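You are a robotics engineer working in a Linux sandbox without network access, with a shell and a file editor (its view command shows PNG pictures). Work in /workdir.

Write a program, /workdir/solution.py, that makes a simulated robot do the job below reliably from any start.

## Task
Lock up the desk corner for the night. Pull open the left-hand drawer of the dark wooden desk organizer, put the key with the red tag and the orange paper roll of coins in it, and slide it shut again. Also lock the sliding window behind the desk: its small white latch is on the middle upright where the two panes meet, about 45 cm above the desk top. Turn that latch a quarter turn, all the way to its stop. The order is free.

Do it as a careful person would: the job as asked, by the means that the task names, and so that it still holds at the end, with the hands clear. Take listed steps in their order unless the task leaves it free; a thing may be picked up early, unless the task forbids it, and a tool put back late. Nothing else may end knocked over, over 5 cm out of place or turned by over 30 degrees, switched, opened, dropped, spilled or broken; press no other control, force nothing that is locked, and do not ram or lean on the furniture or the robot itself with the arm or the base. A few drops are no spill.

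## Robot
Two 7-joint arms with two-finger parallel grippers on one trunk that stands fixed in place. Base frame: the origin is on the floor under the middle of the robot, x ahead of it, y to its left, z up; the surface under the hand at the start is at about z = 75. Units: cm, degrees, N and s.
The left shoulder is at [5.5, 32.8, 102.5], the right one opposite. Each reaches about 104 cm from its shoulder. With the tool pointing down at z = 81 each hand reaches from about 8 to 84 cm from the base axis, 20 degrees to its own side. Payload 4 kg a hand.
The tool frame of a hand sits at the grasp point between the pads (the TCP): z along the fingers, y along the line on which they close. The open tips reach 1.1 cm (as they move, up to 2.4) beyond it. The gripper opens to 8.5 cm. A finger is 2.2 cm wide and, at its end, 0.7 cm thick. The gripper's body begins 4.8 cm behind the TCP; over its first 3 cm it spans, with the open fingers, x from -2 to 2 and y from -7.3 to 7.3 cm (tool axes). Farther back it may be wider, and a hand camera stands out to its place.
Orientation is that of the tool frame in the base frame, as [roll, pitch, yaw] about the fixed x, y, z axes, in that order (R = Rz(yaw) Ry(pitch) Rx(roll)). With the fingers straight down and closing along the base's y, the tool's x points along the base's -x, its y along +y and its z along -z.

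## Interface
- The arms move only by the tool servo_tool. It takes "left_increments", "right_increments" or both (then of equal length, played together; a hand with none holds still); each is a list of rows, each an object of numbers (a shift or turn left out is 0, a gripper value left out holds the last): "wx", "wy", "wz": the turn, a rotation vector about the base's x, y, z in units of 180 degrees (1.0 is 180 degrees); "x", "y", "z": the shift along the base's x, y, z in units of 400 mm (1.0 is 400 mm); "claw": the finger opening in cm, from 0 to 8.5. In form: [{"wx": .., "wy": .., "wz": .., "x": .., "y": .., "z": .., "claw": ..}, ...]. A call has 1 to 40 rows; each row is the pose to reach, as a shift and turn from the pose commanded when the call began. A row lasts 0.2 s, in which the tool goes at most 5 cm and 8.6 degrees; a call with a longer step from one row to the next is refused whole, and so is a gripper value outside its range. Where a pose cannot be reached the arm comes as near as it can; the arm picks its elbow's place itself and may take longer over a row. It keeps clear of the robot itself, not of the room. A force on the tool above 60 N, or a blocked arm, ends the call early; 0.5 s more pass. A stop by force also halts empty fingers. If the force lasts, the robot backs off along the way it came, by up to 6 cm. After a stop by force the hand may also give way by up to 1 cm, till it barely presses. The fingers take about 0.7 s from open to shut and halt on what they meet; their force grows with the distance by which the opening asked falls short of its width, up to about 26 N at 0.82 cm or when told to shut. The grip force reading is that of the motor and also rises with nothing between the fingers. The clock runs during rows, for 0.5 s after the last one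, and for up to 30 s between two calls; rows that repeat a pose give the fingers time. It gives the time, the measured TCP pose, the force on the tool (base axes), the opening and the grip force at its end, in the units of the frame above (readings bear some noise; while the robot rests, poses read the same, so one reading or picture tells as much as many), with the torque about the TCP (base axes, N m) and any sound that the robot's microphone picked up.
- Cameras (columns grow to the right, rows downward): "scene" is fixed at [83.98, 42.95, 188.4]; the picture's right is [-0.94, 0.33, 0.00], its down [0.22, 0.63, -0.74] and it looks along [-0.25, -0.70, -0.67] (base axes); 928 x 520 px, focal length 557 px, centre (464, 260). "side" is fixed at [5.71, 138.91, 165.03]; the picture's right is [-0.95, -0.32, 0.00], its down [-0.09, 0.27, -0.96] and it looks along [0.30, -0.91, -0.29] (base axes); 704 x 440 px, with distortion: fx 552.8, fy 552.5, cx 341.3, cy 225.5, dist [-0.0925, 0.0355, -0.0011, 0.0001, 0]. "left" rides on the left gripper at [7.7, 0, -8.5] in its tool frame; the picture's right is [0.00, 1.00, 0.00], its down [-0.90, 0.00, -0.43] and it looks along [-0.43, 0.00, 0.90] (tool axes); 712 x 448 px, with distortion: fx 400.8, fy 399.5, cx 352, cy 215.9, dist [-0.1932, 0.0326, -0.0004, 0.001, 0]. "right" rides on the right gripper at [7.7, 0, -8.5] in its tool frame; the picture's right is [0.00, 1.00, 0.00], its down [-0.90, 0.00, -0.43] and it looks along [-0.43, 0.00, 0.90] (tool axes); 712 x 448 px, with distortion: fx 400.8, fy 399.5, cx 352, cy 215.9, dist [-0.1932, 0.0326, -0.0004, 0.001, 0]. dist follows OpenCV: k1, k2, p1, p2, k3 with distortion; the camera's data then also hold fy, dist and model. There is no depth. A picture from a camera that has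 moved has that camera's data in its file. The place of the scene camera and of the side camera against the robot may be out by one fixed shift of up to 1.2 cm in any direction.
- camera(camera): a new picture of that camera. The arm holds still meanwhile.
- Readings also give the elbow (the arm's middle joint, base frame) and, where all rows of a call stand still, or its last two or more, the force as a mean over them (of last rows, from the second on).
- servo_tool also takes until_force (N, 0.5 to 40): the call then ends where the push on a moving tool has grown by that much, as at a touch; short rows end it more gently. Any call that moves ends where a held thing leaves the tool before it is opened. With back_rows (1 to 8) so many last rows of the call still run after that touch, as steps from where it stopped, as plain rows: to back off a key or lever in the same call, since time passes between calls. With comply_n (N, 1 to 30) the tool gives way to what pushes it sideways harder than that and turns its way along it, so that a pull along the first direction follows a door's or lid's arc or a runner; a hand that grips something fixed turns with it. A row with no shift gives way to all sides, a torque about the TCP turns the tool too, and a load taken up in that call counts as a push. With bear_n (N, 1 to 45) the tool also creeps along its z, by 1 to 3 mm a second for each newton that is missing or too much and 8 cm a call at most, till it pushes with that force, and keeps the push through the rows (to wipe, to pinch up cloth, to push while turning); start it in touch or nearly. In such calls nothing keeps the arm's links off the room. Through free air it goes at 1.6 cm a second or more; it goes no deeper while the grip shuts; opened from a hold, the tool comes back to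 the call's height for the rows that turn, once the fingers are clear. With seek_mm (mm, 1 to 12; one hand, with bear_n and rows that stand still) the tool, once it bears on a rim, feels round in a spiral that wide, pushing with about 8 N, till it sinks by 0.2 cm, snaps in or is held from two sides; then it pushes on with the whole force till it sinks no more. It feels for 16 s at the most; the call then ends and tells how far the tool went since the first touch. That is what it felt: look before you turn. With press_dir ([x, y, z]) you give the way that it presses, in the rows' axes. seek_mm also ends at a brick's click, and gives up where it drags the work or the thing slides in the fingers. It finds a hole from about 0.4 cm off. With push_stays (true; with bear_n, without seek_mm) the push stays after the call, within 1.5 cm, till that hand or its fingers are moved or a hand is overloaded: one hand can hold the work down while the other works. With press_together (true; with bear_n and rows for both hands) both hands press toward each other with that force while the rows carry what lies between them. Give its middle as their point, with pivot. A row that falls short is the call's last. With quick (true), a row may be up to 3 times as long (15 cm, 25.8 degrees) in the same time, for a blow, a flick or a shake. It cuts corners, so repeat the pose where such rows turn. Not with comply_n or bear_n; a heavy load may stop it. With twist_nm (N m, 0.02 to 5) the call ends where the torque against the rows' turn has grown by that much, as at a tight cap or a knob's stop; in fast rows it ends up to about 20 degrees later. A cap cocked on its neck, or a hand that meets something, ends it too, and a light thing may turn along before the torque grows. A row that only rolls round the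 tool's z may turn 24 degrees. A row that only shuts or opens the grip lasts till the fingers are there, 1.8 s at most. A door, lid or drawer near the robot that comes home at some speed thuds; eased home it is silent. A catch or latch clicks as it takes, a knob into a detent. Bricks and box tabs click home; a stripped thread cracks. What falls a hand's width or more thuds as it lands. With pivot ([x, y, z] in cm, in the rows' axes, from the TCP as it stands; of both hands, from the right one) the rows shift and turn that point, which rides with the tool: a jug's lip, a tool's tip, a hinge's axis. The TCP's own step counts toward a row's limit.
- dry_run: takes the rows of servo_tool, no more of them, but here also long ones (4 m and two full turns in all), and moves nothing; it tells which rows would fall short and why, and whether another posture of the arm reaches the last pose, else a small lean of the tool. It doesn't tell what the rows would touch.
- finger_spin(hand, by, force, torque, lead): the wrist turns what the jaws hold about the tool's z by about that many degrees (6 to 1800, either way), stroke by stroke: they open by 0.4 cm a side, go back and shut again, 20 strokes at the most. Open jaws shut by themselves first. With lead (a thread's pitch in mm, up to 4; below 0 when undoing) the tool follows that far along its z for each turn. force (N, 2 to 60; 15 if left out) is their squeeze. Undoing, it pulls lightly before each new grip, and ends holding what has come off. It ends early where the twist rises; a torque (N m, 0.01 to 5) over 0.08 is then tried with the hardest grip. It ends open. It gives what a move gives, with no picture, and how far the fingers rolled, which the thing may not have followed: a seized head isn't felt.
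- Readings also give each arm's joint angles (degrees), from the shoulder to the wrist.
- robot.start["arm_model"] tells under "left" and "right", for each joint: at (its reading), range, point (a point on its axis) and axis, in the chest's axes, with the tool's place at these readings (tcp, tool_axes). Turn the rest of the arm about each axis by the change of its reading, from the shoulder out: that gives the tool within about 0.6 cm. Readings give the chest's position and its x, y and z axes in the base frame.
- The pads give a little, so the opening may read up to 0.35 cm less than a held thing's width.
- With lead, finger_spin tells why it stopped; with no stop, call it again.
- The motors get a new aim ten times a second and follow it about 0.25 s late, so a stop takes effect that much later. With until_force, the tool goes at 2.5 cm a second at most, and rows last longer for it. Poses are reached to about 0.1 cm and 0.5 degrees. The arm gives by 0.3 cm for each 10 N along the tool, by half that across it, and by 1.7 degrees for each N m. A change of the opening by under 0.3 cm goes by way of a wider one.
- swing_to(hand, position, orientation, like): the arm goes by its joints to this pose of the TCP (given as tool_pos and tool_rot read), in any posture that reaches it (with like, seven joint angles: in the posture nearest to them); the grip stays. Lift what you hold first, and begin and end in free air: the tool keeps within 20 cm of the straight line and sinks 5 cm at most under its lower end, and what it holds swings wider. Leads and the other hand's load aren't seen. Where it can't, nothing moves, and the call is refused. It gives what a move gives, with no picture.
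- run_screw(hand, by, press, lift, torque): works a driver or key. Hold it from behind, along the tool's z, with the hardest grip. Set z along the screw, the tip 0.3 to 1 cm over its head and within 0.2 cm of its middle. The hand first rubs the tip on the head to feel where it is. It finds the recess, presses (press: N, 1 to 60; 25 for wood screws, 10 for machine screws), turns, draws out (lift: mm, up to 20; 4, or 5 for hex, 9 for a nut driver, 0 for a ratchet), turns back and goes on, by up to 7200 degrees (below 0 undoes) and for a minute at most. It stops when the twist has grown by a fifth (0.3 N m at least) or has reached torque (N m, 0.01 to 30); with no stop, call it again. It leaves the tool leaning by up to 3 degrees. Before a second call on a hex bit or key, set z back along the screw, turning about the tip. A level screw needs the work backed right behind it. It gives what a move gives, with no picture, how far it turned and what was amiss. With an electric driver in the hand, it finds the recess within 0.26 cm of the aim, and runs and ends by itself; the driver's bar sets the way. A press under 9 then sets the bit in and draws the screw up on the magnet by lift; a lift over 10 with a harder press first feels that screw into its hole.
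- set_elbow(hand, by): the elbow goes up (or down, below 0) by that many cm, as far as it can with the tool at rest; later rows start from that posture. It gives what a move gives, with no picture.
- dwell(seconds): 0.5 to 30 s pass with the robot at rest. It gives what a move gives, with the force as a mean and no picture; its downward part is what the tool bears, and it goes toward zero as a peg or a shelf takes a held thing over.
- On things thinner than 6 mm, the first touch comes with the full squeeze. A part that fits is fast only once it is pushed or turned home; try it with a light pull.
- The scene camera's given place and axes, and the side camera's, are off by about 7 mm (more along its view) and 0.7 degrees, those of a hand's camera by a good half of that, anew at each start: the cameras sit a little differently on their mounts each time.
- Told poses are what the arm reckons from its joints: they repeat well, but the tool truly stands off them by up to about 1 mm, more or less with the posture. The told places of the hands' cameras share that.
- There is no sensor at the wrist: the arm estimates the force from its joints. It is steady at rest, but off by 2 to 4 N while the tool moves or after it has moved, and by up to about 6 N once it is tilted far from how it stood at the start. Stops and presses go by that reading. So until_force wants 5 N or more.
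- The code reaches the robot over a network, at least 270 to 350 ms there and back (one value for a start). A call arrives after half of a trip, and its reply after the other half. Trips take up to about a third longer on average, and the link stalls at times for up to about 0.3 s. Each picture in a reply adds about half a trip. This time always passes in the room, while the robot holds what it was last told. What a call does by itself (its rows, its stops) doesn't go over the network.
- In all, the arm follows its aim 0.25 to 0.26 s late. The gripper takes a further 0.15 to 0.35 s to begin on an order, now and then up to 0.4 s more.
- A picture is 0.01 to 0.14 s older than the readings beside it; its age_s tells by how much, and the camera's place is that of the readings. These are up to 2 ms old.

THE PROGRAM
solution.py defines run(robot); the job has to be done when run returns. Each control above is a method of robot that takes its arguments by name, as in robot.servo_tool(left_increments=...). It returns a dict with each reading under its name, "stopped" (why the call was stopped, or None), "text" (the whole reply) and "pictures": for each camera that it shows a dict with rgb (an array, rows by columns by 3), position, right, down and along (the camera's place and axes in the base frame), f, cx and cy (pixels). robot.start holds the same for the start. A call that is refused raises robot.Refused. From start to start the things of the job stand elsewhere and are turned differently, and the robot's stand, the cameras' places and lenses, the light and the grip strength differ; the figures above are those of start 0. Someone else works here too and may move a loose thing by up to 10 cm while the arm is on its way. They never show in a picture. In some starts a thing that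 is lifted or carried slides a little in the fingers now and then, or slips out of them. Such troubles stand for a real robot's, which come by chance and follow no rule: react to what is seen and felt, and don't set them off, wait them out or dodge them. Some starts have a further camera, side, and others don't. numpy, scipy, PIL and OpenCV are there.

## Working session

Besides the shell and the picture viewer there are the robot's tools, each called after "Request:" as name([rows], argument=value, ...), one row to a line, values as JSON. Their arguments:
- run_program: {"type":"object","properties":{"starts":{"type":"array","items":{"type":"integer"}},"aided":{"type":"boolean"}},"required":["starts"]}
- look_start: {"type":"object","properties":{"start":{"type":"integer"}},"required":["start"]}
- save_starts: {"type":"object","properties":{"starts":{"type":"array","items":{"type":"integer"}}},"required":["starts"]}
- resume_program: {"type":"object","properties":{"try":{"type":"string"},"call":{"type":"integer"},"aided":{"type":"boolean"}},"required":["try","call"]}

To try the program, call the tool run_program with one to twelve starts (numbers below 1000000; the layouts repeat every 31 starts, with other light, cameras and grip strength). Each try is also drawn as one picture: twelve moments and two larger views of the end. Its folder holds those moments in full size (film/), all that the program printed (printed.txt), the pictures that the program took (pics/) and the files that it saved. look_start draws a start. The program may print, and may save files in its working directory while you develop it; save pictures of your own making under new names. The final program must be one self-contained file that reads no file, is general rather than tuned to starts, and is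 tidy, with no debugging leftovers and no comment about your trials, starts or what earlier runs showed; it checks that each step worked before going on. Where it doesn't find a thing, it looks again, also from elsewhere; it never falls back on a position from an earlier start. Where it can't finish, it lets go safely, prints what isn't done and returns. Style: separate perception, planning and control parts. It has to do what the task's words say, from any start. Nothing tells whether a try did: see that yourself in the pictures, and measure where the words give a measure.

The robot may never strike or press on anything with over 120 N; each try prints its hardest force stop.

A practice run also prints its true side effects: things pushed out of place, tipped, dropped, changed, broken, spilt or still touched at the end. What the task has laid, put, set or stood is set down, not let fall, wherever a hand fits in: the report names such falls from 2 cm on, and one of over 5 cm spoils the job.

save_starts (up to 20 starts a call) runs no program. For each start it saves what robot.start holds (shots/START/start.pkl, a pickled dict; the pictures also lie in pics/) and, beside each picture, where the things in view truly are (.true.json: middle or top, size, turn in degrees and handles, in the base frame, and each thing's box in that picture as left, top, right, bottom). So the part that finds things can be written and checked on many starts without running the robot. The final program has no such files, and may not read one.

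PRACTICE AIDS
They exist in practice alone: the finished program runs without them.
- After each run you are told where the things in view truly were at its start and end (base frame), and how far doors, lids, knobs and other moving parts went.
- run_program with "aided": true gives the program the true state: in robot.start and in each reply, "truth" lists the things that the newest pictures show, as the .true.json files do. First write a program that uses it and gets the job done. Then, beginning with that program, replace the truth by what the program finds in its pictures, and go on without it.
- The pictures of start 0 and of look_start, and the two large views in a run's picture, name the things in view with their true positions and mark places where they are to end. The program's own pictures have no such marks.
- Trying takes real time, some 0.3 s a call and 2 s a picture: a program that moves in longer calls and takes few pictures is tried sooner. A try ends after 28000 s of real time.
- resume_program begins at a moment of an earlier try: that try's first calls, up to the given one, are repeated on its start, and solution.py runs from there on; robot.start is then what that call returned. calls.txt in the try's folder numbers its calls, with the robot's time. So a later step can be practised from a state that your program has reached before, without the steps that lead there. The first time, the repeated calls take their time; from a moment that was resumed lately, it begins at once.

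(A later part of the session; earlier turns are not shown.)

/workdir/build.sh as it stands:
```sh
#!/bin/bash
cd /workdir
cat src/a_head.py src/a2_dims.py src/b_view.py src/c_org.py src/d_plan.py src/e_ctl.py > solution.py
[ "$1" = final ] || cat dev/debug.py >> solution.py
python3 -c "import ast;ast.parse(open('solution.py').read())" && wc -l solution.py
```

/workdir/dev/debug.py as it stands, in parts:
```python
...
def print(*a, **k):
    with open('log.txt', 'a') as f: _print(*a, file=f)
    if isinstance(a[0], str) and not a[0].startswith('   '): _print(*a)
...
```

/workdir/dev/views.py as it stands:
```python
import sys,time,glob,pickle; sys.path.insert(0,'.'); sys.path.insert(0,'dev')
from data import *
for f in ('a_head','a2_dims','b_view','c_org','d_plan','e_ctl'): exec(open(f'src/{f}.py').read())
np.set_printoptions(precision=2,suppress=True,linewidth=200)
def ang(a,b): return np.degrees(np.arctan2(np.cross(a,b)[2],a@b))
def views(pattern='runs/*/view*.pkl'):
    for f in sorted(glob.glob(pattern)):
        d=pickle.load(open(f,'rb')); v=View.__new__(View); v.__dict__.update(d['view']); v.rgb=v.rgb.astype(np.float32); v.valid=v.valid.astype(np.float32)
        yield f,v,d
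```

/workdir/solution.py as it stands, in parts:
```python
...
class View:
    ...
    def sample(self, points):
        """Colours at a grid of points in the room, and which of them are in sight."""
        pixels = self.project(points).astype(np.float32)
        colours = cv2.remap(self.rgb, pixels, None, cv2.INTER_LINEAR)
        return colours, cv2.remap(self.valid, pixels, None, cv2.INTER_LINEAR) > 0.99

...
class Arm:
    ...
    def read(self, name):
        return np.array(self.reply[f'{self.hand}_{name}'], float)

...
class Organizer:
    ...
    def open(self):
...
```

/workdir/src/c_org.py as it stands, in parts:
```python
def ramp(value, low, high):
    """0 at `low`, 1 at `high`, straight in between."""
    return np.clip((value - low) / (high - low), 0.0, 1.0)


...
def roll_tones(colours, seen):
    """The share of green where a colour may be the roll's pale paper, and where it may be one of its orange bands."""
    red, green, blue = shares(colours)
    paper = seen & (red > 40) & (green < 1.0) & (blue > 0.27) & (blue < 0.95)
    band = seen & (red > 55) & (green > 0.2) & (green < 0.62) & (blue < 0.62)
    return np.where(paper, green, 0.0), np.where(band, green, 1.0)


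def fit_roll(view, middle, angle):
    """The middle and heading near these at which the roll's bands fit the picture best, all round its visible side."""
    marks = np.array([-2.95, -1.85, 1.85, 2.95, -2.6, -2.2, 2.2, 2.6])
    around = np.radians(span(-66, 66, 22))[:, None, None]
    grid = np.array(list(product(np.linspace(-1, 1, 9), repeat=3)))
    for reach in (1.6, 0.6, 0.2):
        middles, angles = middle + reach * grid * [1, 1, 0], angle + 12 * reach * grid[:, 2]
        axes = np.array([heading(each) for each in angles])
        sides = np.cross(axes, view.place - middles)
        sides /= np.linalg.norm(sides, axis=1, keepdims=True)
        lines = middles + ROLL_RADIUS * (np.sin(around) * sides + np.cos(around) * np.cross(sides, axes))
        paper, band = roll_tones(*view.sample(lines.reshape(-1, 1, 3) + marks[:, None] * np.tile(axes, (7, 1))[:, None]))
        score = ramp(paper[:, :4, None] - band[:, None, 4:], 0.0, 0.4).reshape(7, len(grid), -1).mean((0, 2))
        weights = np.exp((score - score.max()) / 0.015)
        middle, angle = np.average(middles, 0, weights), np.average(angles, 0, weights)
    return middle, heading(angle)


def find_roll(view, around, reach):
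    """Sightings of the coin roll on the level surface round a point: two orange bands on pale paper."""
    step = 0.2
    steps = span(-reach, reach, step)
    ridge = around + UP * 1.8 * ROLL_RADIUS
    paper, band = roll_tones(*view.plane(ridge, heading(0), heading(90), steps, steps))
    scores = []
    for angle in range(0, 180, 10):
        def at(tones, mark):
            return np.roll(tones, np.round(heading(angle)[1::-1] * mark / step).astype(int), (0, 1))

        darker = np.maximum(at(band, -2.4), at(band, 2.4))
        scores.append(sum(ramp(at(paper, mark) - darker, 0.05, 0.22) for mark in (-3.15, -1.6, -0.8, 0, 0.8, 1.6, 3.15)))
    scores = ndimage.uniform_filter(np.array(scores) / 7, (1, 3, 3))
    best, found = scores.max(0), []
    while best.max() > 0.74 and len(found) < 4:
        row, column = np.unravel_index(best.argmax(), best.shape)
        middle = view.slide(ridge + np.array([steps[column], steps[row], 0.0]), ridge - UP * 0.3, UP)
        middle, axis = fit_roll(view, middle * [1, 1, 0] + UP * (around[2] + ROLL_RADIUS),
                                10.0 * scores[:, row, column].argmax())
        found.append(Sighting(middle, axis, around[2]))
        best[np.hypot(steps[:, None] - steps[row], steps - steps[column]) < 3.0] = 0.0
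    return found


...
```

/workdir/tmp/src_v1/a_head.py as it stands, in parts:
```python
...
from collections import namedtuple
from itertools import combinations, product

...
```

Request:
run_program(starts=[0,1,3,4,14,17], aided=true)

```text
start 0: the program ran to its end; ended at 219 s after 95 calls; force stops 0; side effects: none; picture: runs/019_start0/film.png
truly, at the start (base frame, cm): stamp drawer middle [67.5, -21.1, 78.2], slid to 0.0 (shut 0.0, open 11.0); ignition key middle [75.0, -15.5, 84.4], turned -45.0 degrees; coin roll middle [62.9, -23.9, 85.2], turned -155.0 degrees; window latch middle [86.4, -77.6, 121.9], turned to 90.0 degrees (shut 0.0, open 90.0); glasses case lid middle [48.1, -37.8, 87.0], turned to -0.0 degrees (shut 0.0, open 100.0); glasses case middle [48.1, -37.8, 85.0], turned -133.0 degrees; knitted hat middle [53.8, -54.0, 87.6]; clip drawer middle [45.7, -41.8, 78.2], slid to 0.0 (shut 0.0, open 11.0); desk organizer middle [58.8, -33.8, 79.8], turned -137.0 degrees; pencil middle [39.6, -64.4, 85.3], turned -128.0 degrees; pen middle [37.0, -66.3, 84.9], turned -152.0 degrees; pen middle [38.1, -67.3, 85.0], turned -91.0 degrees; pencil cup middle [38.4, -65.5, 82.9], turned -135.0 degrees
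truly, at the end (base frame, cm): stamp drawer middle [67.5, -21.1, 78.2], slid to 0.0 (shut 0.0, open 11.0); ignition key middle [73.5, -18.0, 77.0], turned -135.0 degrees; coin roll middle [64.0, -25.4, 77.8], turned -46.0 degrees; window latch middle [85.6, -78.4, 121.0], turned to -0.0 degrees (shut 0.0, open 90.0); tall carton wall-side flap middle [50.7, -76.6, 101.0], turned to 2.0 degrees (shut -88.0, open 175.0); berry box rear flap middle [94.5, -46.7, 107.6], turned to -0.0 degrees (shut -88.0, open 175.0); tied cable bundle middle [83.6, -43.5, 98.9], turned -83.0 degrees; floppy disk middle [61.6, -76.8, 91.4], turned -141.0 degrees; tall carton rear flap middle [50.6, -87.4, 101.0], turned to 3.0 degrees (shut -88.0, open 175.0); sliding window middle [105.9, -61.0, 143.9], slid to 0.0 (shut 0.0, open 45.0); diskette stand middle [61.7, -76.9, 89.5], turned -141.0 degrees; berry box middle [87.7, -39.6, 97.8], turned -136.0 degrees; knitted hat middle [53.8, -54.0, 87.6]; tall carton front flap middle [39.6, -76.4, 96.0], turned to 172.0 degrees (shut -88.0, open 175.0); old modem middle [92.3, -35.0, 97.4], turned -131.0 degrees
truly, parts that move: stamp drawer slides from 0 (shut) to 110 (open) mm: 0 at the start, 0 to 108.5 on the way, 0 at the end; window latch turns from 0 (shut) to 90 (open) degrees: 90 at the start, -0 to 90 on the way, -0 at the end; glasses case lid turns from 0 (shut) to 100 (open) degrees: -0 at the start, -0 to -0 on the way, -0 at the end; clip drawer slides from 0 (shut) to 110 (open) mm: 0 at the start, 0 to 0 on the way, 0 at the end; writing board slides from 0 (shut) to 300 (open) mm: 0 at the start, 0 to 0 on the way, 0 at the end; berry box wall-side flap turns from -88 (shut) to 175 (open) degrees: 22 at the start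, 22 to 22 on the way, 22 at the end; berry box rear flap turns from -88 (shut) to 175 (open) degrees: -0 at the start, -0 to -0 on the way, -0 at the end; sliding window slides from 0 (shut) to 450 (open) mm: 0 at the start, 0 to 0 on the way, 0 at the end
The key and the coins are in the shut drawer, and the window is locked.

start 1: the program ran to its end; ended at 216 s after 96 calls; force stops 0; side effects: none; picture: runs/019_start1/film.png
truly, at the start (base frame, cm): stamp drawer middle [67.5, -21.1, 78.2], slid to 0.0 (shut 0.0, open 11.0); ignition key middle [75.0, -15.5, 84.4], turned -45.0 degrees; coin roll middle [57.0, -28.1, 85.2], turned -52.0 degrees; window latch middle [86.4, -77.6, 121.9], turned to 90.0 degrees (shut 0.0, open 90.0); glasses case lid middle [48.1, -37.8, 87.0], turned to -0.0 degrees (shut 0.0, open 100.0); glasses case middle [48.1, -37.8, 85.0], turned -133.0 degrees; knitted hat middle [53.8, -54.0, 87.6]; clip drawer middle [45.7, -41.8, 78.2], slid to 0.0 (shut 0.0, open 11.0); desk organizer middle [58.8, -33.8, 79.8], turned -137.0 degrees; pencil middle [39.6, -64.4, 85.3], turned -128.0 degrees; pen middle [37.0, -66.3, 84.9], turned -152.0 degrees; pen middle [38.1, -67.3, 85.0], turned -91.0 degrees; pencil cup middle [38.4, -65.5, 82.9], turned -135.0 degrees
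truly, at the end (base frame, cm): stamp drawer middle [67.5, -21.1, 78.2], slid to 0.0 (shut 0.0, open 11.0); ignition key middle [73.6, -18.2, 77.0], turned -136.0 degrees; coin roll middle [63.1, -26.1, 77.8], turned -46.0 degrees; window latch middle [85.6, -78.4, 121.0], turned to -0.0 degrees (shut 0.0, open 90.0); tall carton wall-side flap middle [50.7, -76.6, 101.0], turned to 2.0 degrees (shut -88.0, open 175.0); berry box rear flap middle [94.5, -46.7, 107.6], turned to -0.0 degrees (shut -88.0, open 175.0); tied cable bundle middle [83.6, -43.5, 98.9], turned -83.0 degrees; tall carton rear flap middle [50.6, -87.4, 101.0], turned to 3.0 degrees (shut -88.0, open 175.0); diskette stand middle [61.7, -76.9, 89.5], turned -141.0 degrees; sliding window middle [105.9, -61.0, 143.9], slid to 0.01 (shut 0.0, open 45.0); berry box middle [87.7, -39.6, 97.8], turned -136.0 degrees; knitted hat middle [53.8, -54.0, 87.6]; tall carton front flap middle [39.6, -76.4, 96.0], turned to 172.0 degrees (shut -88.0, open 175.0)
truly, parts that move: stamp drawer slides from 0 (shut) to 110 (open) mm: 0 at the start, 0 to 109 on the way, 0 at the end; window latch turns from 0 (shut) to 90 (open) degrees: 90 at the start, -0 to 90 on the way, -0 at the end; glasses case lid turns from 0 (shut) to 100 (open) degrees: -0 at the start, -0 to -0 on the way, -0 at the end; clip drawer slides from 0 (shut) to 110 (open) mm: 0 at the start, 0 to 0 on the way, 0 at the end; writing board slides from 0 (shut) to 300 (open) mm: 0 at the start, 0 to 0 on the way, 0 at the end; berry box wall-side flap turns from -88 (shut) to 175 (open) degrees: 22 at the start, 22 to 22 on the way, 22 at the end; berry box rear flap turns from -88 (shut) to 175 (open) degrees: -0 at the start, -0 to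 -0 on the way, -0 at the end; sliding window slides from 0 (shut) to 450 (open) mm: 0 at the start, 0 to 0.1 on the way, 0.1 at the end
The key and the coins are in the shut drawer, and the window is locked.

start 3: the program ran to its end; ended at 199 s after 95 calls; force stops 0; side effects: none; picture: runs/019_start3/film.png
truly, at the start (base frame, cm): stamp drawer middle [27.8, -67.7, 78.2], slid to 0.0 (shut 0.0, open 11.0); ignition key middle [37.1, -69.0, 84.4], turned -90.0 degrees; coin roll middle [25.7, -67.1, 85.2], turned -154.0 degrees; window latch middle [1.2, -120.9, 121.9], turned to 90.0 degrees (shut 0.0, open 90.0); reading lamp head middle [40.2, 45.7, 125.9], turned to -0.0 degrees (shut -25.0, open 40.0); reading lamp knob middle [45.4, 49.2, 134.2], turned to 0.0 degrees (shut 0.0, open 90.0); glasses case lid middle [2.3, -65.7, 87.0], turned to -0.0 degrees (shut 0.0, open 100.0); glasses case middle [2.3, -65.7, 85.0], turned -178.0 degrees; desk organizer middle [12.7, -70.5, 79.8], turned 178.0 degrees; tied cable bundle middle [23.4, -94.9, 98.9], turned -128.0 degrees; berry box middle [29.0, -95.0, 97.8], turned 179.0 degrees; knitted hat middle [-5.2, -81.2, 87.6]; old modem middle [35.5, -95.0, 97.4], turned -176.0 degrees; clip drawer middle [-2.2, -66.9, 78.2], slid to 0.0 (shut 0.0, open 11.0); plastic document sleeve middle [29.5, -95.5, 90.1], turned -177.0 degrees; berry box wall-side flap middle [43.2, -95.2, 109.3], turned to 22.0 degrees (shut -88.0, open 175.0)
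truly, at the end (base frame, cm): stamp drawer middle [27.8, -67.7, 78.2], slid to -0.0 (shut 0.0, open 11.0); ignition key middle [34.1, -69.8, 77.0], turned -4.0 degrees; coin roll middle [26.2, -68.5, 77.8], turned -91.0 degrees; window latch middle [0.1, -120.9, 121.0], turned to -0.0 degrees (shut 0.0, open 90.0); reading lamp head middle [40.2, 45.7, 125.9], turned to -0.0 degrees (shut -25.0, open 40.0); reading lamp knob middle [45.4, 49.2, 134.2], turned to 0.0 degrees (shut 0.0, open 90.0); berry box rear flap middle [28.8, -104.8, 107.6], turned to -0.0 degrees (shut -88.0, open 175.0); tall carton wall-side flap middle [-23.3, -95.0, 101.0], turned to 2.0 degrees (shut -88.0, open 175.0); tied cable bundle middle [23.4, -94.9, 98.9], turned -128.0 degrees; floppy disk middle [-15.8, -102.9, 91.4], turned 174.0 degrees; tall carton rear flap middle [-31.0, -102.5, 101.0], turned to 3.0 degrees (shut -88.0, open 175.0); sliding window middle [26.8, -123.1, 143.9], slid to -0.0 (shut 0.0, open 45.0); diskette stand middle [-15.8, -103.0, 89.5], turned 174.0 degrees; berry box middle [29.0, -95.0, 97.8], turned 179.0 degrees; knitted hat middle [-5.2, -81.2, 87.6]; tall carton front flap middle [-31.0, -87.0, 96.0], turned to 172.0 degrees (shut -88.0, open 175.0)
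truly, parts that move: stamp drawer slides from 0 (shut) to 110 (open) mm: 0 at the start, 0 to 107.9 on the way, -0 at the end; window latch turns from 0 (shut) to 90 (open) degrees: 90 at the start, -0 to 90 on the way, -0 at the end; reading lamp head turns from -25 (shut) to 40 (open) degrees: -0 at the start, -0 to -0 on the way, -0 at the end; reading lamp knob turns from 0 (shut) to 90 (open) degrees: 0 at the start, 0 to 0 on the way, 0 at the end; glasses case lid turns from 0 (shut) to 100 (open) degrees: -0 at the start, -0 to -0 on the way, -0 at the end; clip drawer slides from 0 (shut) to 110 (open) mm: 0 at the start, 0 to 0 on the way, 0 at the end; berry box wall-side flap turns from -88 (shut) to 175 (open) degrees: 22 at the start, 22 to 22 on the way, 22 at the end; berry box rear flap turns from -88 (shut) to 175 (open) degrees: -0 at the start, -0 to -0 on the way, -0 at the end
The key and the coins are in the shut drawer, and the window is locked.

start 4: the program ran to its end; ended at 194 s after 95 calls; force stops 0; side effects: none; picture: runs/019_start4/film.png
truly, at the start (base frame, cm): stamp drawer middle [60.4, -28.2, 78.2], slid to 0.0 (shut 0.0, open 11.0); ignition key middle [68.0, -22.6, 84.4], turned -45.0 degrees; coin roll middle [58.4, -29.3, 85.2], turned -23.0 degrees; window latch middle [79.3, -84.6, 121.9], turned to 90.0 degrees (shut 0.0, open 90.0); glasses case lid middle [41.0, -44.8, 87.0], turned to -0.0 degrees (shut 0.0, open 100.0); glasses case middle [41.0, -44.8, 85.0], turned -133.0 degrees; desk organizer middle [51.8, -40.9, 79.8], turned -137.0 degrees; clip drawer middle [38.7, -48.9, 78.2], slid to 0.0 (shut 0.0, open 11.0); knitted hat middle [46.7, -61.1, 87.6]; stuffed tote bag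 middle [60.1, 53.0, 93.9], turned -135.0 degrees
truly, at the end (base frame, cm): stamp drawer middle [60.4, -28.2, 78.2], slid to -0.0 (shut 0.0, open 11.0); ignition key middle [66.3, -25.1, 77.0], turned 42.0 degrees; coin roll middle [59.1, -30.6, 77.8], turned 134.0 degrees; window latch middle [78.5, -85.4, 121.0], turned to -0.0 degrees (shut 0.0, open 90.0); tall carton wall-side flap middle [43.6, -83.6, 101.0], turned to 2.0 degrees (shut -88.0, open 175.0); berry box rear flap middle [87.5, -53.8, 107.6], turned to -0.0 degrees (shut -88.0, open 175.0); tied cable bundle middle [76.6, -50.6, 98.9], turned -83.0 degrees; floppy disk middle [54.5, -83.9, 91.4], turned -141.0 degrees; tall carton rear flap middle [43.5, -94.4, 101.0], turned to 3.0 degrees (shut -88.0, open 175.0); diskette stand middle [54.6, -84.0, 89.5], turned -141.0 degrees; sliding window middle [98.9, -68.1, 143.9], slid to -0.0 (shut 0.0, open 45.0); stuffed tote bag middle [60.1, 53.0, 93.9], turned -135.0 degrees; berry box middle [80.6, -46.7, 97.8], turned -136.0 degrees; knitted hat middle [46.7, -61.1, 87.6]; tall carton front flap middle [32.6, -83.5, 96.0], turned to 172.0 degrees (shut -88.0, open 175.0); old modem middle [85.2, -42.1, 97.4], turned -131.0 degrees
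truly, parts that move: stamp drawer slides from 0 (shut) to 110 (open) mm: 0 at the start, 0 to 108.8 on the way, -0 at the end; window latch turns from 0 (shut) to 90 (open) degrees: 90 at the start, -0 to 90 on the way, -0 at the end; glasses case lid turns from 0 (shut) to 100 (open) degrees: -0 at the start, -0 to -0 on the way, -0 at the end; clip drawer slides from 0 (shut) to 110 (open) mm: 0 at the start, 0 to 0 on the way, 0 at the end; berry box wall-side flap turns from -88 (shut) to 175 (open) degrees: 22 at the start, 22 to 22 on the way, 22 at the end; berry box rear flap turns from -88 (shut) to 175 (open) degrees: -0 at the start, -0 to -0 on the way, -0 at the end; sliding window slides from 0 (shut) to 450 (open) mm: 0 at the start, 0 to 0 on the way, -0 at the end; tall carton wall-side flap turns from -88 (shut) to 175 (open) degrees: 2 at the start, 2 to 2 on the way, 2 at the end
The key and the coins are in the shut drawer, and the window is locked.

start 14: the program ran to its end; ended at 211 s after 96 calls; force stops 0; side effects: none; picture: runs/019_start14/film.png
truly, at the start (base frame, cm): stamp drawer middle [67.5, -21.1, 78.2], slid to 0.0 (shut 0.0, open 11.0); ignition key middle [75.0, -15.5, 84.4], turned -45.0 degrees; coin roll middle [61.5, -21.9, 85.2], turned -120.0 degrees; window latch middle [86.4, -77.6, 121.9], turned to 90.0 degrees (shut 0.0, open 90.0); glasses case lid middle [48.1, -37.8, 87.0], turned to -0.0 degrees (shut 0.0, open 100.0); glasses case middle [48.1, -37.8, 85.0], turned -133.0 degrees; knitted hat middle [53.8, -54.0, 87.6]; clip drawer middle [45.7, -41.8, 78.2], slid to 0.0 (shut 0.0, open 11.0); desk organizer middle [58.8, -33.8, 79.8], turned -137.0 degrees; pencil middle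 [39.6, -64.4, 85.3], turned -128.0 degrees; pen middle [37.0, -66.3, 84.9], turned -152.0 degrees; pen middle [38.1, -67.3, 85.0], turned -91.0 degrees; pencil cup middle [38.4, -65.5, 82.9], turned -135.0 degrees
truly, at the end (base frame, cm): stamp drawer middle [67.5, -21.1, 78.2], slid to -0.0 (shut 0.0, open 11.0); ignition key middle [73.7, -18.1, 77.0], turned -135.0 degrees; coin roll middle [64.4, -25.0, 77.8], turned -46.0 degrees; window latch middle [85.6, -78.4, 121.0], turned to -0.0 degrees (shut 0.0, open 90.0); tall carton wall-side flap middle [50.7, -76.6, 101.0], turned to 2.0 degrees (shut -88.0, open 175.0); berry box rear flap middle [94.5, -46.7, 107.6], turned to -0.0 degrees (shut -88.0, open 175.0); tied cable bundle middle [83.6, -43.5, 98.9], turned -83.0 degrees; floppy disk middle [61.6, -76.8, 91.4], turned -141.0 degrees; tall carton rear flap middle [50.6, -87.4, 101.0], turned to 3.0 degrees (shut -88.0, open 175.0); sliding window middle [105.9, -61.0, 143.9], slid to 0.0 (shut 0.0, open 45.0); diskette stand middle [61.7, -76.9, 89.5], turned -141.0 degrees; berry box middle [87.7, -39.6, 97.8], turned -136.0 degrees; knitted hat middle [53.8, -54.0, 87.6]; tall carton front flap middle [39.6, -76.4, 96.0], turned to 172.0 degrees (shut -88.0, open 175.0); old modem middle [92.3, -35.0, 97.4], turned -131.0 degrees
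truly, parts that move: stamp drawer slides from 0 (shut) to 110 (open) mm: 0 at the start, 0 to 108.9 on the way, -0 at the end; window latch turns from 0 (shut) to 90 (open) degrees: 90 at the start, -0 to 90 on the way, -0 at the end; glasses case lid turns from 0 (shut) to 100 (open) degrees: -0 at the start, -0 to -0 on the way, -0 at the end; clip drawer slides from 0 (shut) to 110 (open) mm: 0 at the start, 0 to 0 on the way, 0 at the end; writing board slides from 0 (shut) to 300 (open) mm: 0 at the start, 0 to 0 on the way, 0 at the end; berry box wall-side flap turns from -88 (shut) to 175 (open) degrees: 22 at the start, 22 to 22 on the way, 22 at the end; berry box rear flap turns from -88 (shut) to 175 (open) degrees: -0 at the start, -0 to -0 on the way, -0 at the end; sliding window slides from 0 (shut) to 450 (open) mm: 0 at the start, 0 to 0 on the way, 0 at the end
The key and the coins are in the shut drawer, and the window is locked.

start 17: the program ran to its end; ended at 204 s after 98 calls; force stops 0; side effects: none; picture: runs/019_start17/film.png
truly, at the start (base frame, cm): stamp drawer middle [60.4, -28.2, 78.2], slid to 0.0 (shut 0.0, open 11.0); ignition key middle [68.0, -22.6, 84.4], turned -45.0 degrees; coin roll middle [52.6, -33.2, 85.2], turned 110.0 degrees; window latch middle [79.3, -84.6, 121.9], turned to 90.0 degrees (shut 0.0, open 90.0); glasses case lid middle [41.0, -44.8, 87.0], turned to -0.0 degrees (shut 0.0, open 100.0); glasses case middle [41.0, -44.8, 85.0], turned -133.0 degrees; desk organizer middle [51.8, -40.9, 79.8], turned -137.0 degrees; clip drawer middle [38.7, -48.9, 78.2], slid to 0.0 (shut 0.0, open 11.0); knitted hat middle [46.7, -61.1, 87.6]; stuffed tote bag middle [60.1,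 53.0, 93.9], turned -135.0 degrees
truly, at the end (base frame, cm): stamp drawer middle [60.4, -28.2, 78.2], slid to 0.0 (shut 0.0, open 11.0); ignition key middle [66.4, -25.4, 77.0], turned 39.0 degrees; coin roll middle [56.6, -33.5, 77.8], turned 134.0 degrees; window latch middle [78.5, -85.4, 121.0], turned to -0.0 degrees (shut 0.0, open 90.0); berry box rear flap middle [87.5, -53.8, 107.6], turned to -0.0 degrees (shut -88.0, open 175.0); tall carton wall-side flap middle [43.6, -83.6, 101.0], turned to 2.0 degrees (shut -88.0, open 175.0); tied cable bundle middle [76.6, -50.6, 98.9], turned -83.0 degrees; floppy disk middle [54.5, -83.9, 91.4], turned -141.0 degrees; tall carton rear flap middle [43.5, -94.4, 101.0], turned to 3.0 degrees (shut -88.0, open 175.0); sliding window middle [98.9, -68.1, 143.9], slid to -0.0 (shut 0.0, open 45.0); diskette stand middle [54.6, -84.0, 89.5], turned -141.0 degrees; stuffed tote bag middle [60.1, 53.0, 93.9], turned -135.0 degrees; berry box middle [80.6, -46.7, 97.8], turned -136.0 degrees; knitted hat middle [46.7, -61.1, 87.6]; tall carton front flap middle [32.6, -83.5, 96.0], turned to 172.0 degrees (shut -88.0, open 175.0); old modem middle [85.2, -42.1, 97.4], turned -131.0 degrees
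truly, parts that move: stamp drawer slides from 0 (shut) to 110 (open) mm: 0 at the start, 0 to 108.4 on the way, 0 at the end; window latch turns from 0 (shut) to 90 (open) degrees: 90 at the start, -0 to 90 on the way, -0 at the end; glasses case lid turns from 0 (shut) to 100 (open) degrees: -0 at the start, -0 to -0 on the way, -0 at the end; clip drawer slides from 0 (shut) to 110 (open) mm: 0 at the start, 0 to 0 on the way, 0 at the end; writing board slides from 0 (shut) to 300 (open) mm: 0 at the start, 0 to 0 on the way, 0 at the end; berry box wall-side flap turns from -88 (shut) to 175 (open) degrees: 22 at the start, 22 to 22 on the way, 22 at the end; berry box rear flap turns from -88 (shut) to 175 (open) degrees: -0 at the start, -0 to -0 on the way, -0 at the end; sliding window slides from 0 (shut) to 450 (open) mm: 0 at the start, 0 to 0 on the way, -0 at the end
The key and the coins are in the shut drawer, and the window is locked.
```

```bash
cd /workdir && sed -i 's/from itertools import combinations, product/from itertools import product/' src/a_head.py && python3 - <<'E'
import re
p='src/a2_dims.py'; s=open(p).read(); s=re.sub(r'\n{4,}','\n\n\n',s); open(p,'w').write(s)
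E
./build.sh final; grep -n combinations solution.py; awk 'length>120{print FILENAME": "FNR": "length}' solution.py; python3 -m pyflakes solution.py 2>&1 | head; python3 - <<'E'
import ast,re
s=open('/workdir/solution.py').read()
t=ast.parse(s)
names=set()
for n in ast.walk(t):
    if isinstance(n,(ast.FunctionDef,ast.ClassDef)): names.add(n.name)
for n in t.body:
    if isinstance(n,ast.Assign):
        for x in ast.walk(n.targets[0]):
            if isinstance(x,ast.Name): names.add(x.id)
for n in sorted(names):
    if len(re.findall(r'\b'+n+r'\b',s))<2: print('unused',n)
E
cat dev/debug.py; ./build.sh
```

```text
1327 solution.py
solution.py: 362: 121
solution.py: 381: 121
python3.13: No module named pyflakes
unused run


# ---- development only ----
import sys as _sys, traceback as _tb
np.set_printoptions(precision=2, suppress=True, linewidth=220)
_run = run
_print = print
def print(*a, **k):
    with open('log.txt', 'a') as f: _print(*a, file=f)
    if isinstance(a[0], str) and not a[0].startswith('   '): _print(*a)
class _Spy:
    def __init__(s, robot):
        s._r = robot; s.start = robot.start; s.Refused = robot.Refused; s.n = 0; s.T = {}
        s.note(robot.start)
    def note(s, reply):
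        t = reply.get('truth') or []
        for x in (t['things'] if isinstance(t, dict) else t):
            if 'centre' in x: s.T[x['name']] = x
    def __getattr__(s, name):
        def call(**kw):
            who = [f.name for f in _tb.extract_stack()[:-1] if f.name not in ('play', 'send', '_l', '<lambda>', 'attempt', 'run', '<module>', '_run_code', '_run_module_as_main', '_i', '_s')][-3:]
            try: r = getattr(s._r, name)(**kw)
            except s.Refused as e:
                print('REFUSED', name, who, e); raise
            s.n += 1; s.note(r)
            h = kw.get('hand') or kw.get('camera') or ('left' if 'left_increments' in kw else 'right')
            if name == 'camera': print(s.n, 'PIC', h, '/'.join(who)); return r
            p = np.array(r[h + '_tool_pos']); d = _spy.front
            loc = np.array(d.measure(p)) if d else p
            extra = [l for l in r['text'].split('\n') if 'heard' in l or 'out of reach' in l]
            print(s.n, name[:5], '/'.join(who), f"t{r['clock']:.0f}", h[0], loc, 'w', r[h + '_grip_width'], 'F', r[h + '_wrist_force'], 'q', np.round(r[h + '_joint angles']).astype(int), 'ez', round(r[h + '_elbow'][2]), (r['stopped'] or '')[:170].replace('the force on the tool changed by as much as was asked; the commanded pose now lies on the row\'s line, as far along as the tool got', 'TOUCH'), *extra)
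            return r
        return call
def _ang(a, b): return round(float(np.degrees(np.arctan2(np.cross(a, b)[2], a @ b))), 2)
def _wrap(name, ref):
    f = globals()[name]
    def g(*a, **k):
        r = f(*a, **k); F = ref()
        print('   ', name, None if r is None else ((np.array(F.measure(r.origin)), _ang(F.out, r.out)) if F else (r.origin, r.out)))
        if name == 'find_knob' and r is not None and _spy.front is None: _spy.front = r
        return r
    globals()[name] = g
def _dr():
    d = _spy.T.get('stamp drawer'); return d and Face(d['handles'][0], d['axis'])
def _la():
    d = _spy.T.get('window latch'); return d and Face(np.array(d['pivot']) + 1.45 * unit(d['axis']), -np.array(d['axis']))
for _n in ('square_up', 'find_knob'): _wrap(_n, _dr)
for _n in ('find_upright', 'square_to_rail', 'centre_on_upright', 'find_paddle'): _wrap(_n, _la)
_sight, _inf = Organizer.sight, Organizer.in_fingers
def _s(self, item, view):
    r = _sight(self, item, view); t = _spy.T.get('coin roll' if item is ROLL else 'ignition key')
    print('    sight', item.name, r and (np.array(self.front.measure(r.middle)), _ang(self.front.right, r.axis)), '| true', t and (np.array(self.front.measure(np.array(t['centre']))), _ang(self.front.right, heading(t['yaw'] - (90 if item is KEY else 0))), t['tilt']))
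    return r
def _i(self, item, *a):
    r = _inf(self, item, *a); t = _spy.T.get('coin roll' if item is ROLL else 'ignition key'); p, R = self.arm.pose
    print('    in_fingers', r, '| true', t and ((np.array(t['centre']) - p) @ R, t['tilt'])); return r
Organizer.sight, Organizer.in_fingers = _s, _i
_look = Arm.look
def _l(self, *a, **k):
    v = _look(self, *a, **k)
    import pickle
    w = View.__new__(View); d = dict(v.__dict__); d['rgb'] = v.rgb.astype(np.uint8); d['valid'] = v.valid.astype(np.uint8)
    pickle.dump(dict(view=d, pose=tuple(self.pose), opening=self.opening, held=self.held and self.held.name, truth=_spy.T, who=[f.name for f in _tb.extract_stack()[:-1]][-2:]), open(f'view{_spy.n:03d}.pkl', 'wb'))
    return v
Arm.look = _l
def run(robot):
    global _spy
    _spy = _Spy(robot); _spy.front = _dr()
    _run(_spy)
1396 solution.py
```

View /workdir/runs/019_start4/film.png

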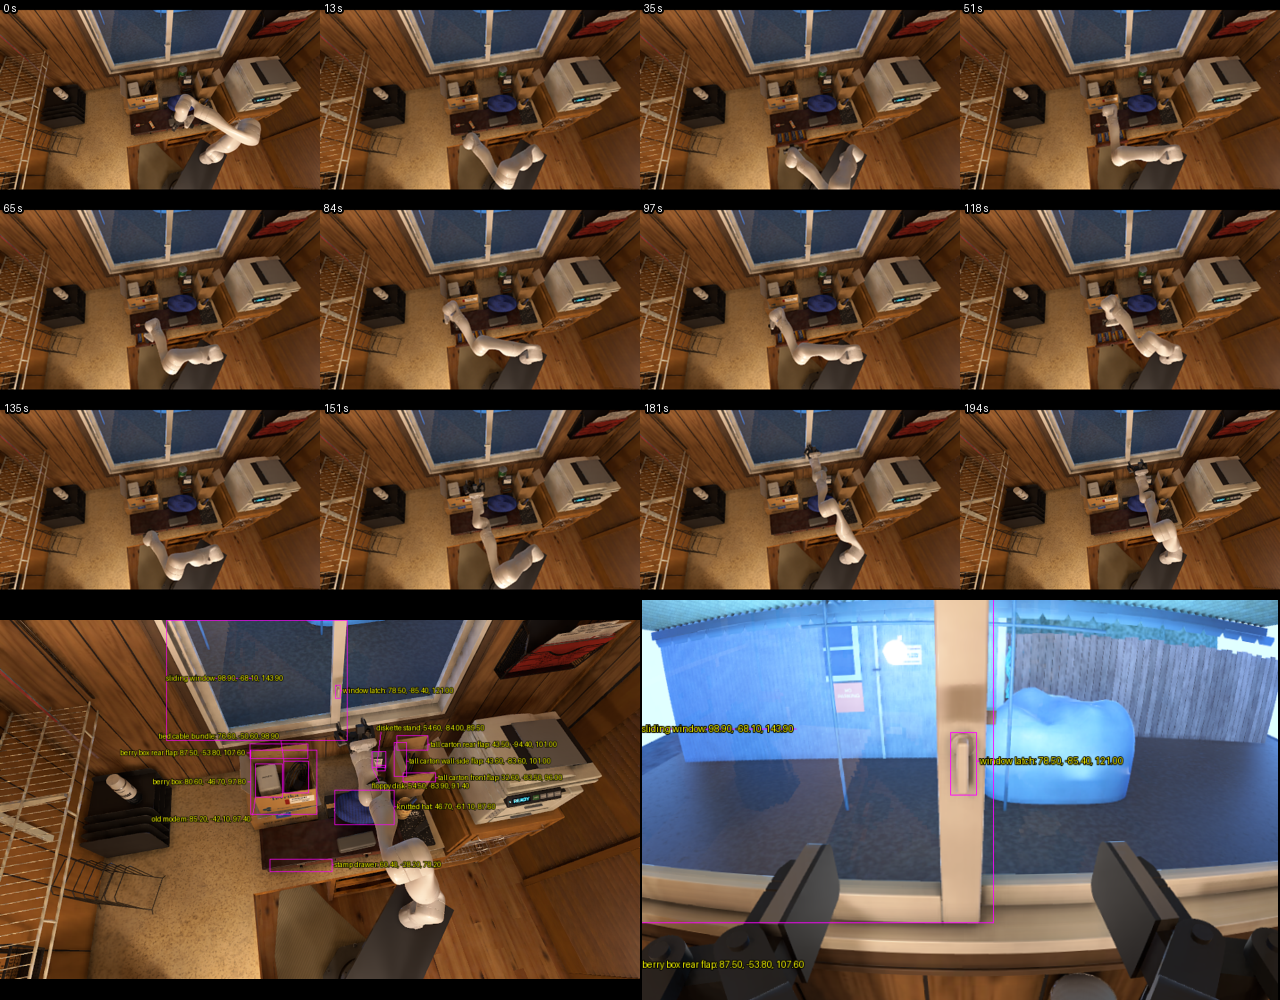

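```bash
cd /workdir && python3 - <<'E'
p='src/c_org.py'; s=open(p).read()
s=s.replace("""        paper, band = roll_tones(*view.sample(lines.reshape(-1, 1, 3) + marks[:, None] * np.tile(axes, (7, 1))[:, None]))
""","""        points = lines[:, :, None] + marks[:, None] * axes[:, None]
        paper, band = roll_tones(*view.sample(points.reshape(-1, len(marks), 3)))
""")
s=s.replace("""        scores.append(sum(ramp(at(paper, mark) - darker, 0.05, 0.22) for mark in (-3.15, -1.6, -0.8, 0, 0.8, 1.6, 3.15)))
    scores = ndimage.uniform_filter(np.array(scores) / 7, (1, 3, 3))
""","""        scores.append(np.mean([ramp(at(paper, mark) - darker, 0.05, 0.22)
                               for mark in (-3.15, -1.6, -0.8, 0, 0.8, 1.6, 3.15)], 0))
    scores = ndimage.uniform_filter(np.array(scores), (1, 3, 3))
""")
open(p,'w').write(s)
E
./build.sh final; awk 'length>120{print FILENAME": "FNR": "length}' solution.py; timeout 500 python3 dev/t_views.py 'runs/019_start[04]' | tail -30; ./build.sh
```

```text
1329 solution.py
1398 solution.pyTraceback (most recent call last):
  File "/workdir/dev/t_views.py", line 5, in <module>
    for f,v,d in views(pat):
                 ~~~~~^^^^^
  File "<string>", line 8, in views
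IsADirectoryError: [Errno 21] Is a directory: 'runs/019_start0'
```

```bash
cd /workdir && cat dev/t_views.py; timeout 550 python3 dev/t_views.py 'runs/019_start[04]/view*.pkl' | tail -30
```

```text
exec(open('dev/views.py').read())
class O(Organizer):
    def __init__(s,F): s.front=F; s.travel=10.9
pat=sys.argv[1] if len(sys.argv)>1 else 'runs/*/view*.pkl'
for f,v,d in views(pat):
    if not ({'spot','in_fingers'}&set(d['who'])): continue
    T=d['truth']; dr=T['stamp drawer']; F=Face(np.array(dr['handles'][0])-dr['now']*np.array(dr['axis']),dr['axis']); o=O(F)
    line=f"{f[5:8]} {f.split('/')[1][9:]:>3} {f[-7:-4]} {d['who'][-1][:4]}"; t0=time.time()
    for item,name in ((ROLL,'coin roll'),(KEY,'ignition key')):
        t=T[name]; a=heading(t['yaw']-(90 if item is KEY else 0)); c=np.array(t['centre'])-(0.75*a if item is KEY else 0)
        vis=all(v.sample(np.array([[c+k*a]]))[1][0,0] for k in (-2.8,0,2.8))
        if d['who'][-1]=='spot': g=o.sight(item,v)
        else:
            p,R=d['pose']
            if np.linalg.norm(c-p)>3.5: continue
            under=p-holding_pose(item,np.zeros(3),R).place; gs=item.find(v,under,7); g=gs[0] if gs else None
        if g is None: line+=f" | {name[:4]} z{c[2]:.0f} {'MISSED' if vis else '-':22}"
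        else:
            e=g.middle-c; da=ang(a,g.axis); da=(da+90)%180-90 if item is ROLL else da
            line+=f" | {name[:4]} z{c[2]:.0f} {e@a:5.2f} {e@np.cross(UP,a):5.2f} {da:5.1f} {'BAD ' if np.linalg.norm(e)>1 or abs(da)>10 else '    '}"
    print(line,f'[{time.time()-t0:.1f}]')
019   0 019 spot | coin z85  0.06  0.30   0.2      | igni z84  0.24  0.29  -0.0      [0.2]
019   0 021 spot | coin z85  0.08  0.25   0.1      | igni z84 -                      [0.2]
019   0 026 in_f | coin z85 -0.02  0.16   0.6      [0.0]
019   0 028 in_f | coin z86 -0.03  0.14  -0.1      [0.0]
019   0 036 spot | coin z78  0.35 -0.16  -0.5      | igni z84  0.19  0.33   1.0      [0.2]
019   0 038 spot | coin z78  0.31 -0.14  -0.7      | igni z84  0.17  0.34   1.0      [0.2]
019   0 040 spot | coin z78 -                      | igni z84  0.38  0.15   1.0      [0.2]
019   0 045 in_f | igni z84 MISSED                 [0.0]
019   0 047 in_f | igni z85 -0.12  0.34  -3.0      [0.0]
019   0 055 spot | coin z78  0.32 -0.17  -0.5      | igni z77 -0.27  0.22  -1.0      [0.2]
019   4 019 spot | coin z85 -0.32 -0.14  -0.3      | igni z84  0.40 -0.43   1.0      [0.1]
019   4 021 spot | coin z85 -0.16  0.18   0.0      | igni z84 -0.02 -0.46  -0.0      [0.1]
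019   4 026 in_f | coin z85 -0.05  0.10   0.2      [0.0]
019   4 028 in_f | coin z86  0.13  0.26   0.7      [0.0]
019   4 036 spot | coin z78  0.19  0.34   0.7      | igni z84  0.42 -0.42   1.0      [0.2]
019   4 038 spot | coin z78  0.20  0.38   1.0      | igni z84  0.44 -0.42   1.0      [0.2]
019   4 040 spot | coin z78 -                      | igni z84  0.18 -0.33   1.0      [0.2]
019   4 045 in_f | igni z84 MISSED                 [0.0]
019   4 047 in_f | igni z85  0.22 -0.31  -0.0      [0.0]
019   4 055 spot | coin z78  0.15  0.36   0.8      | igni z77 -0.07 -0.53  -1.0      [0.2]
```

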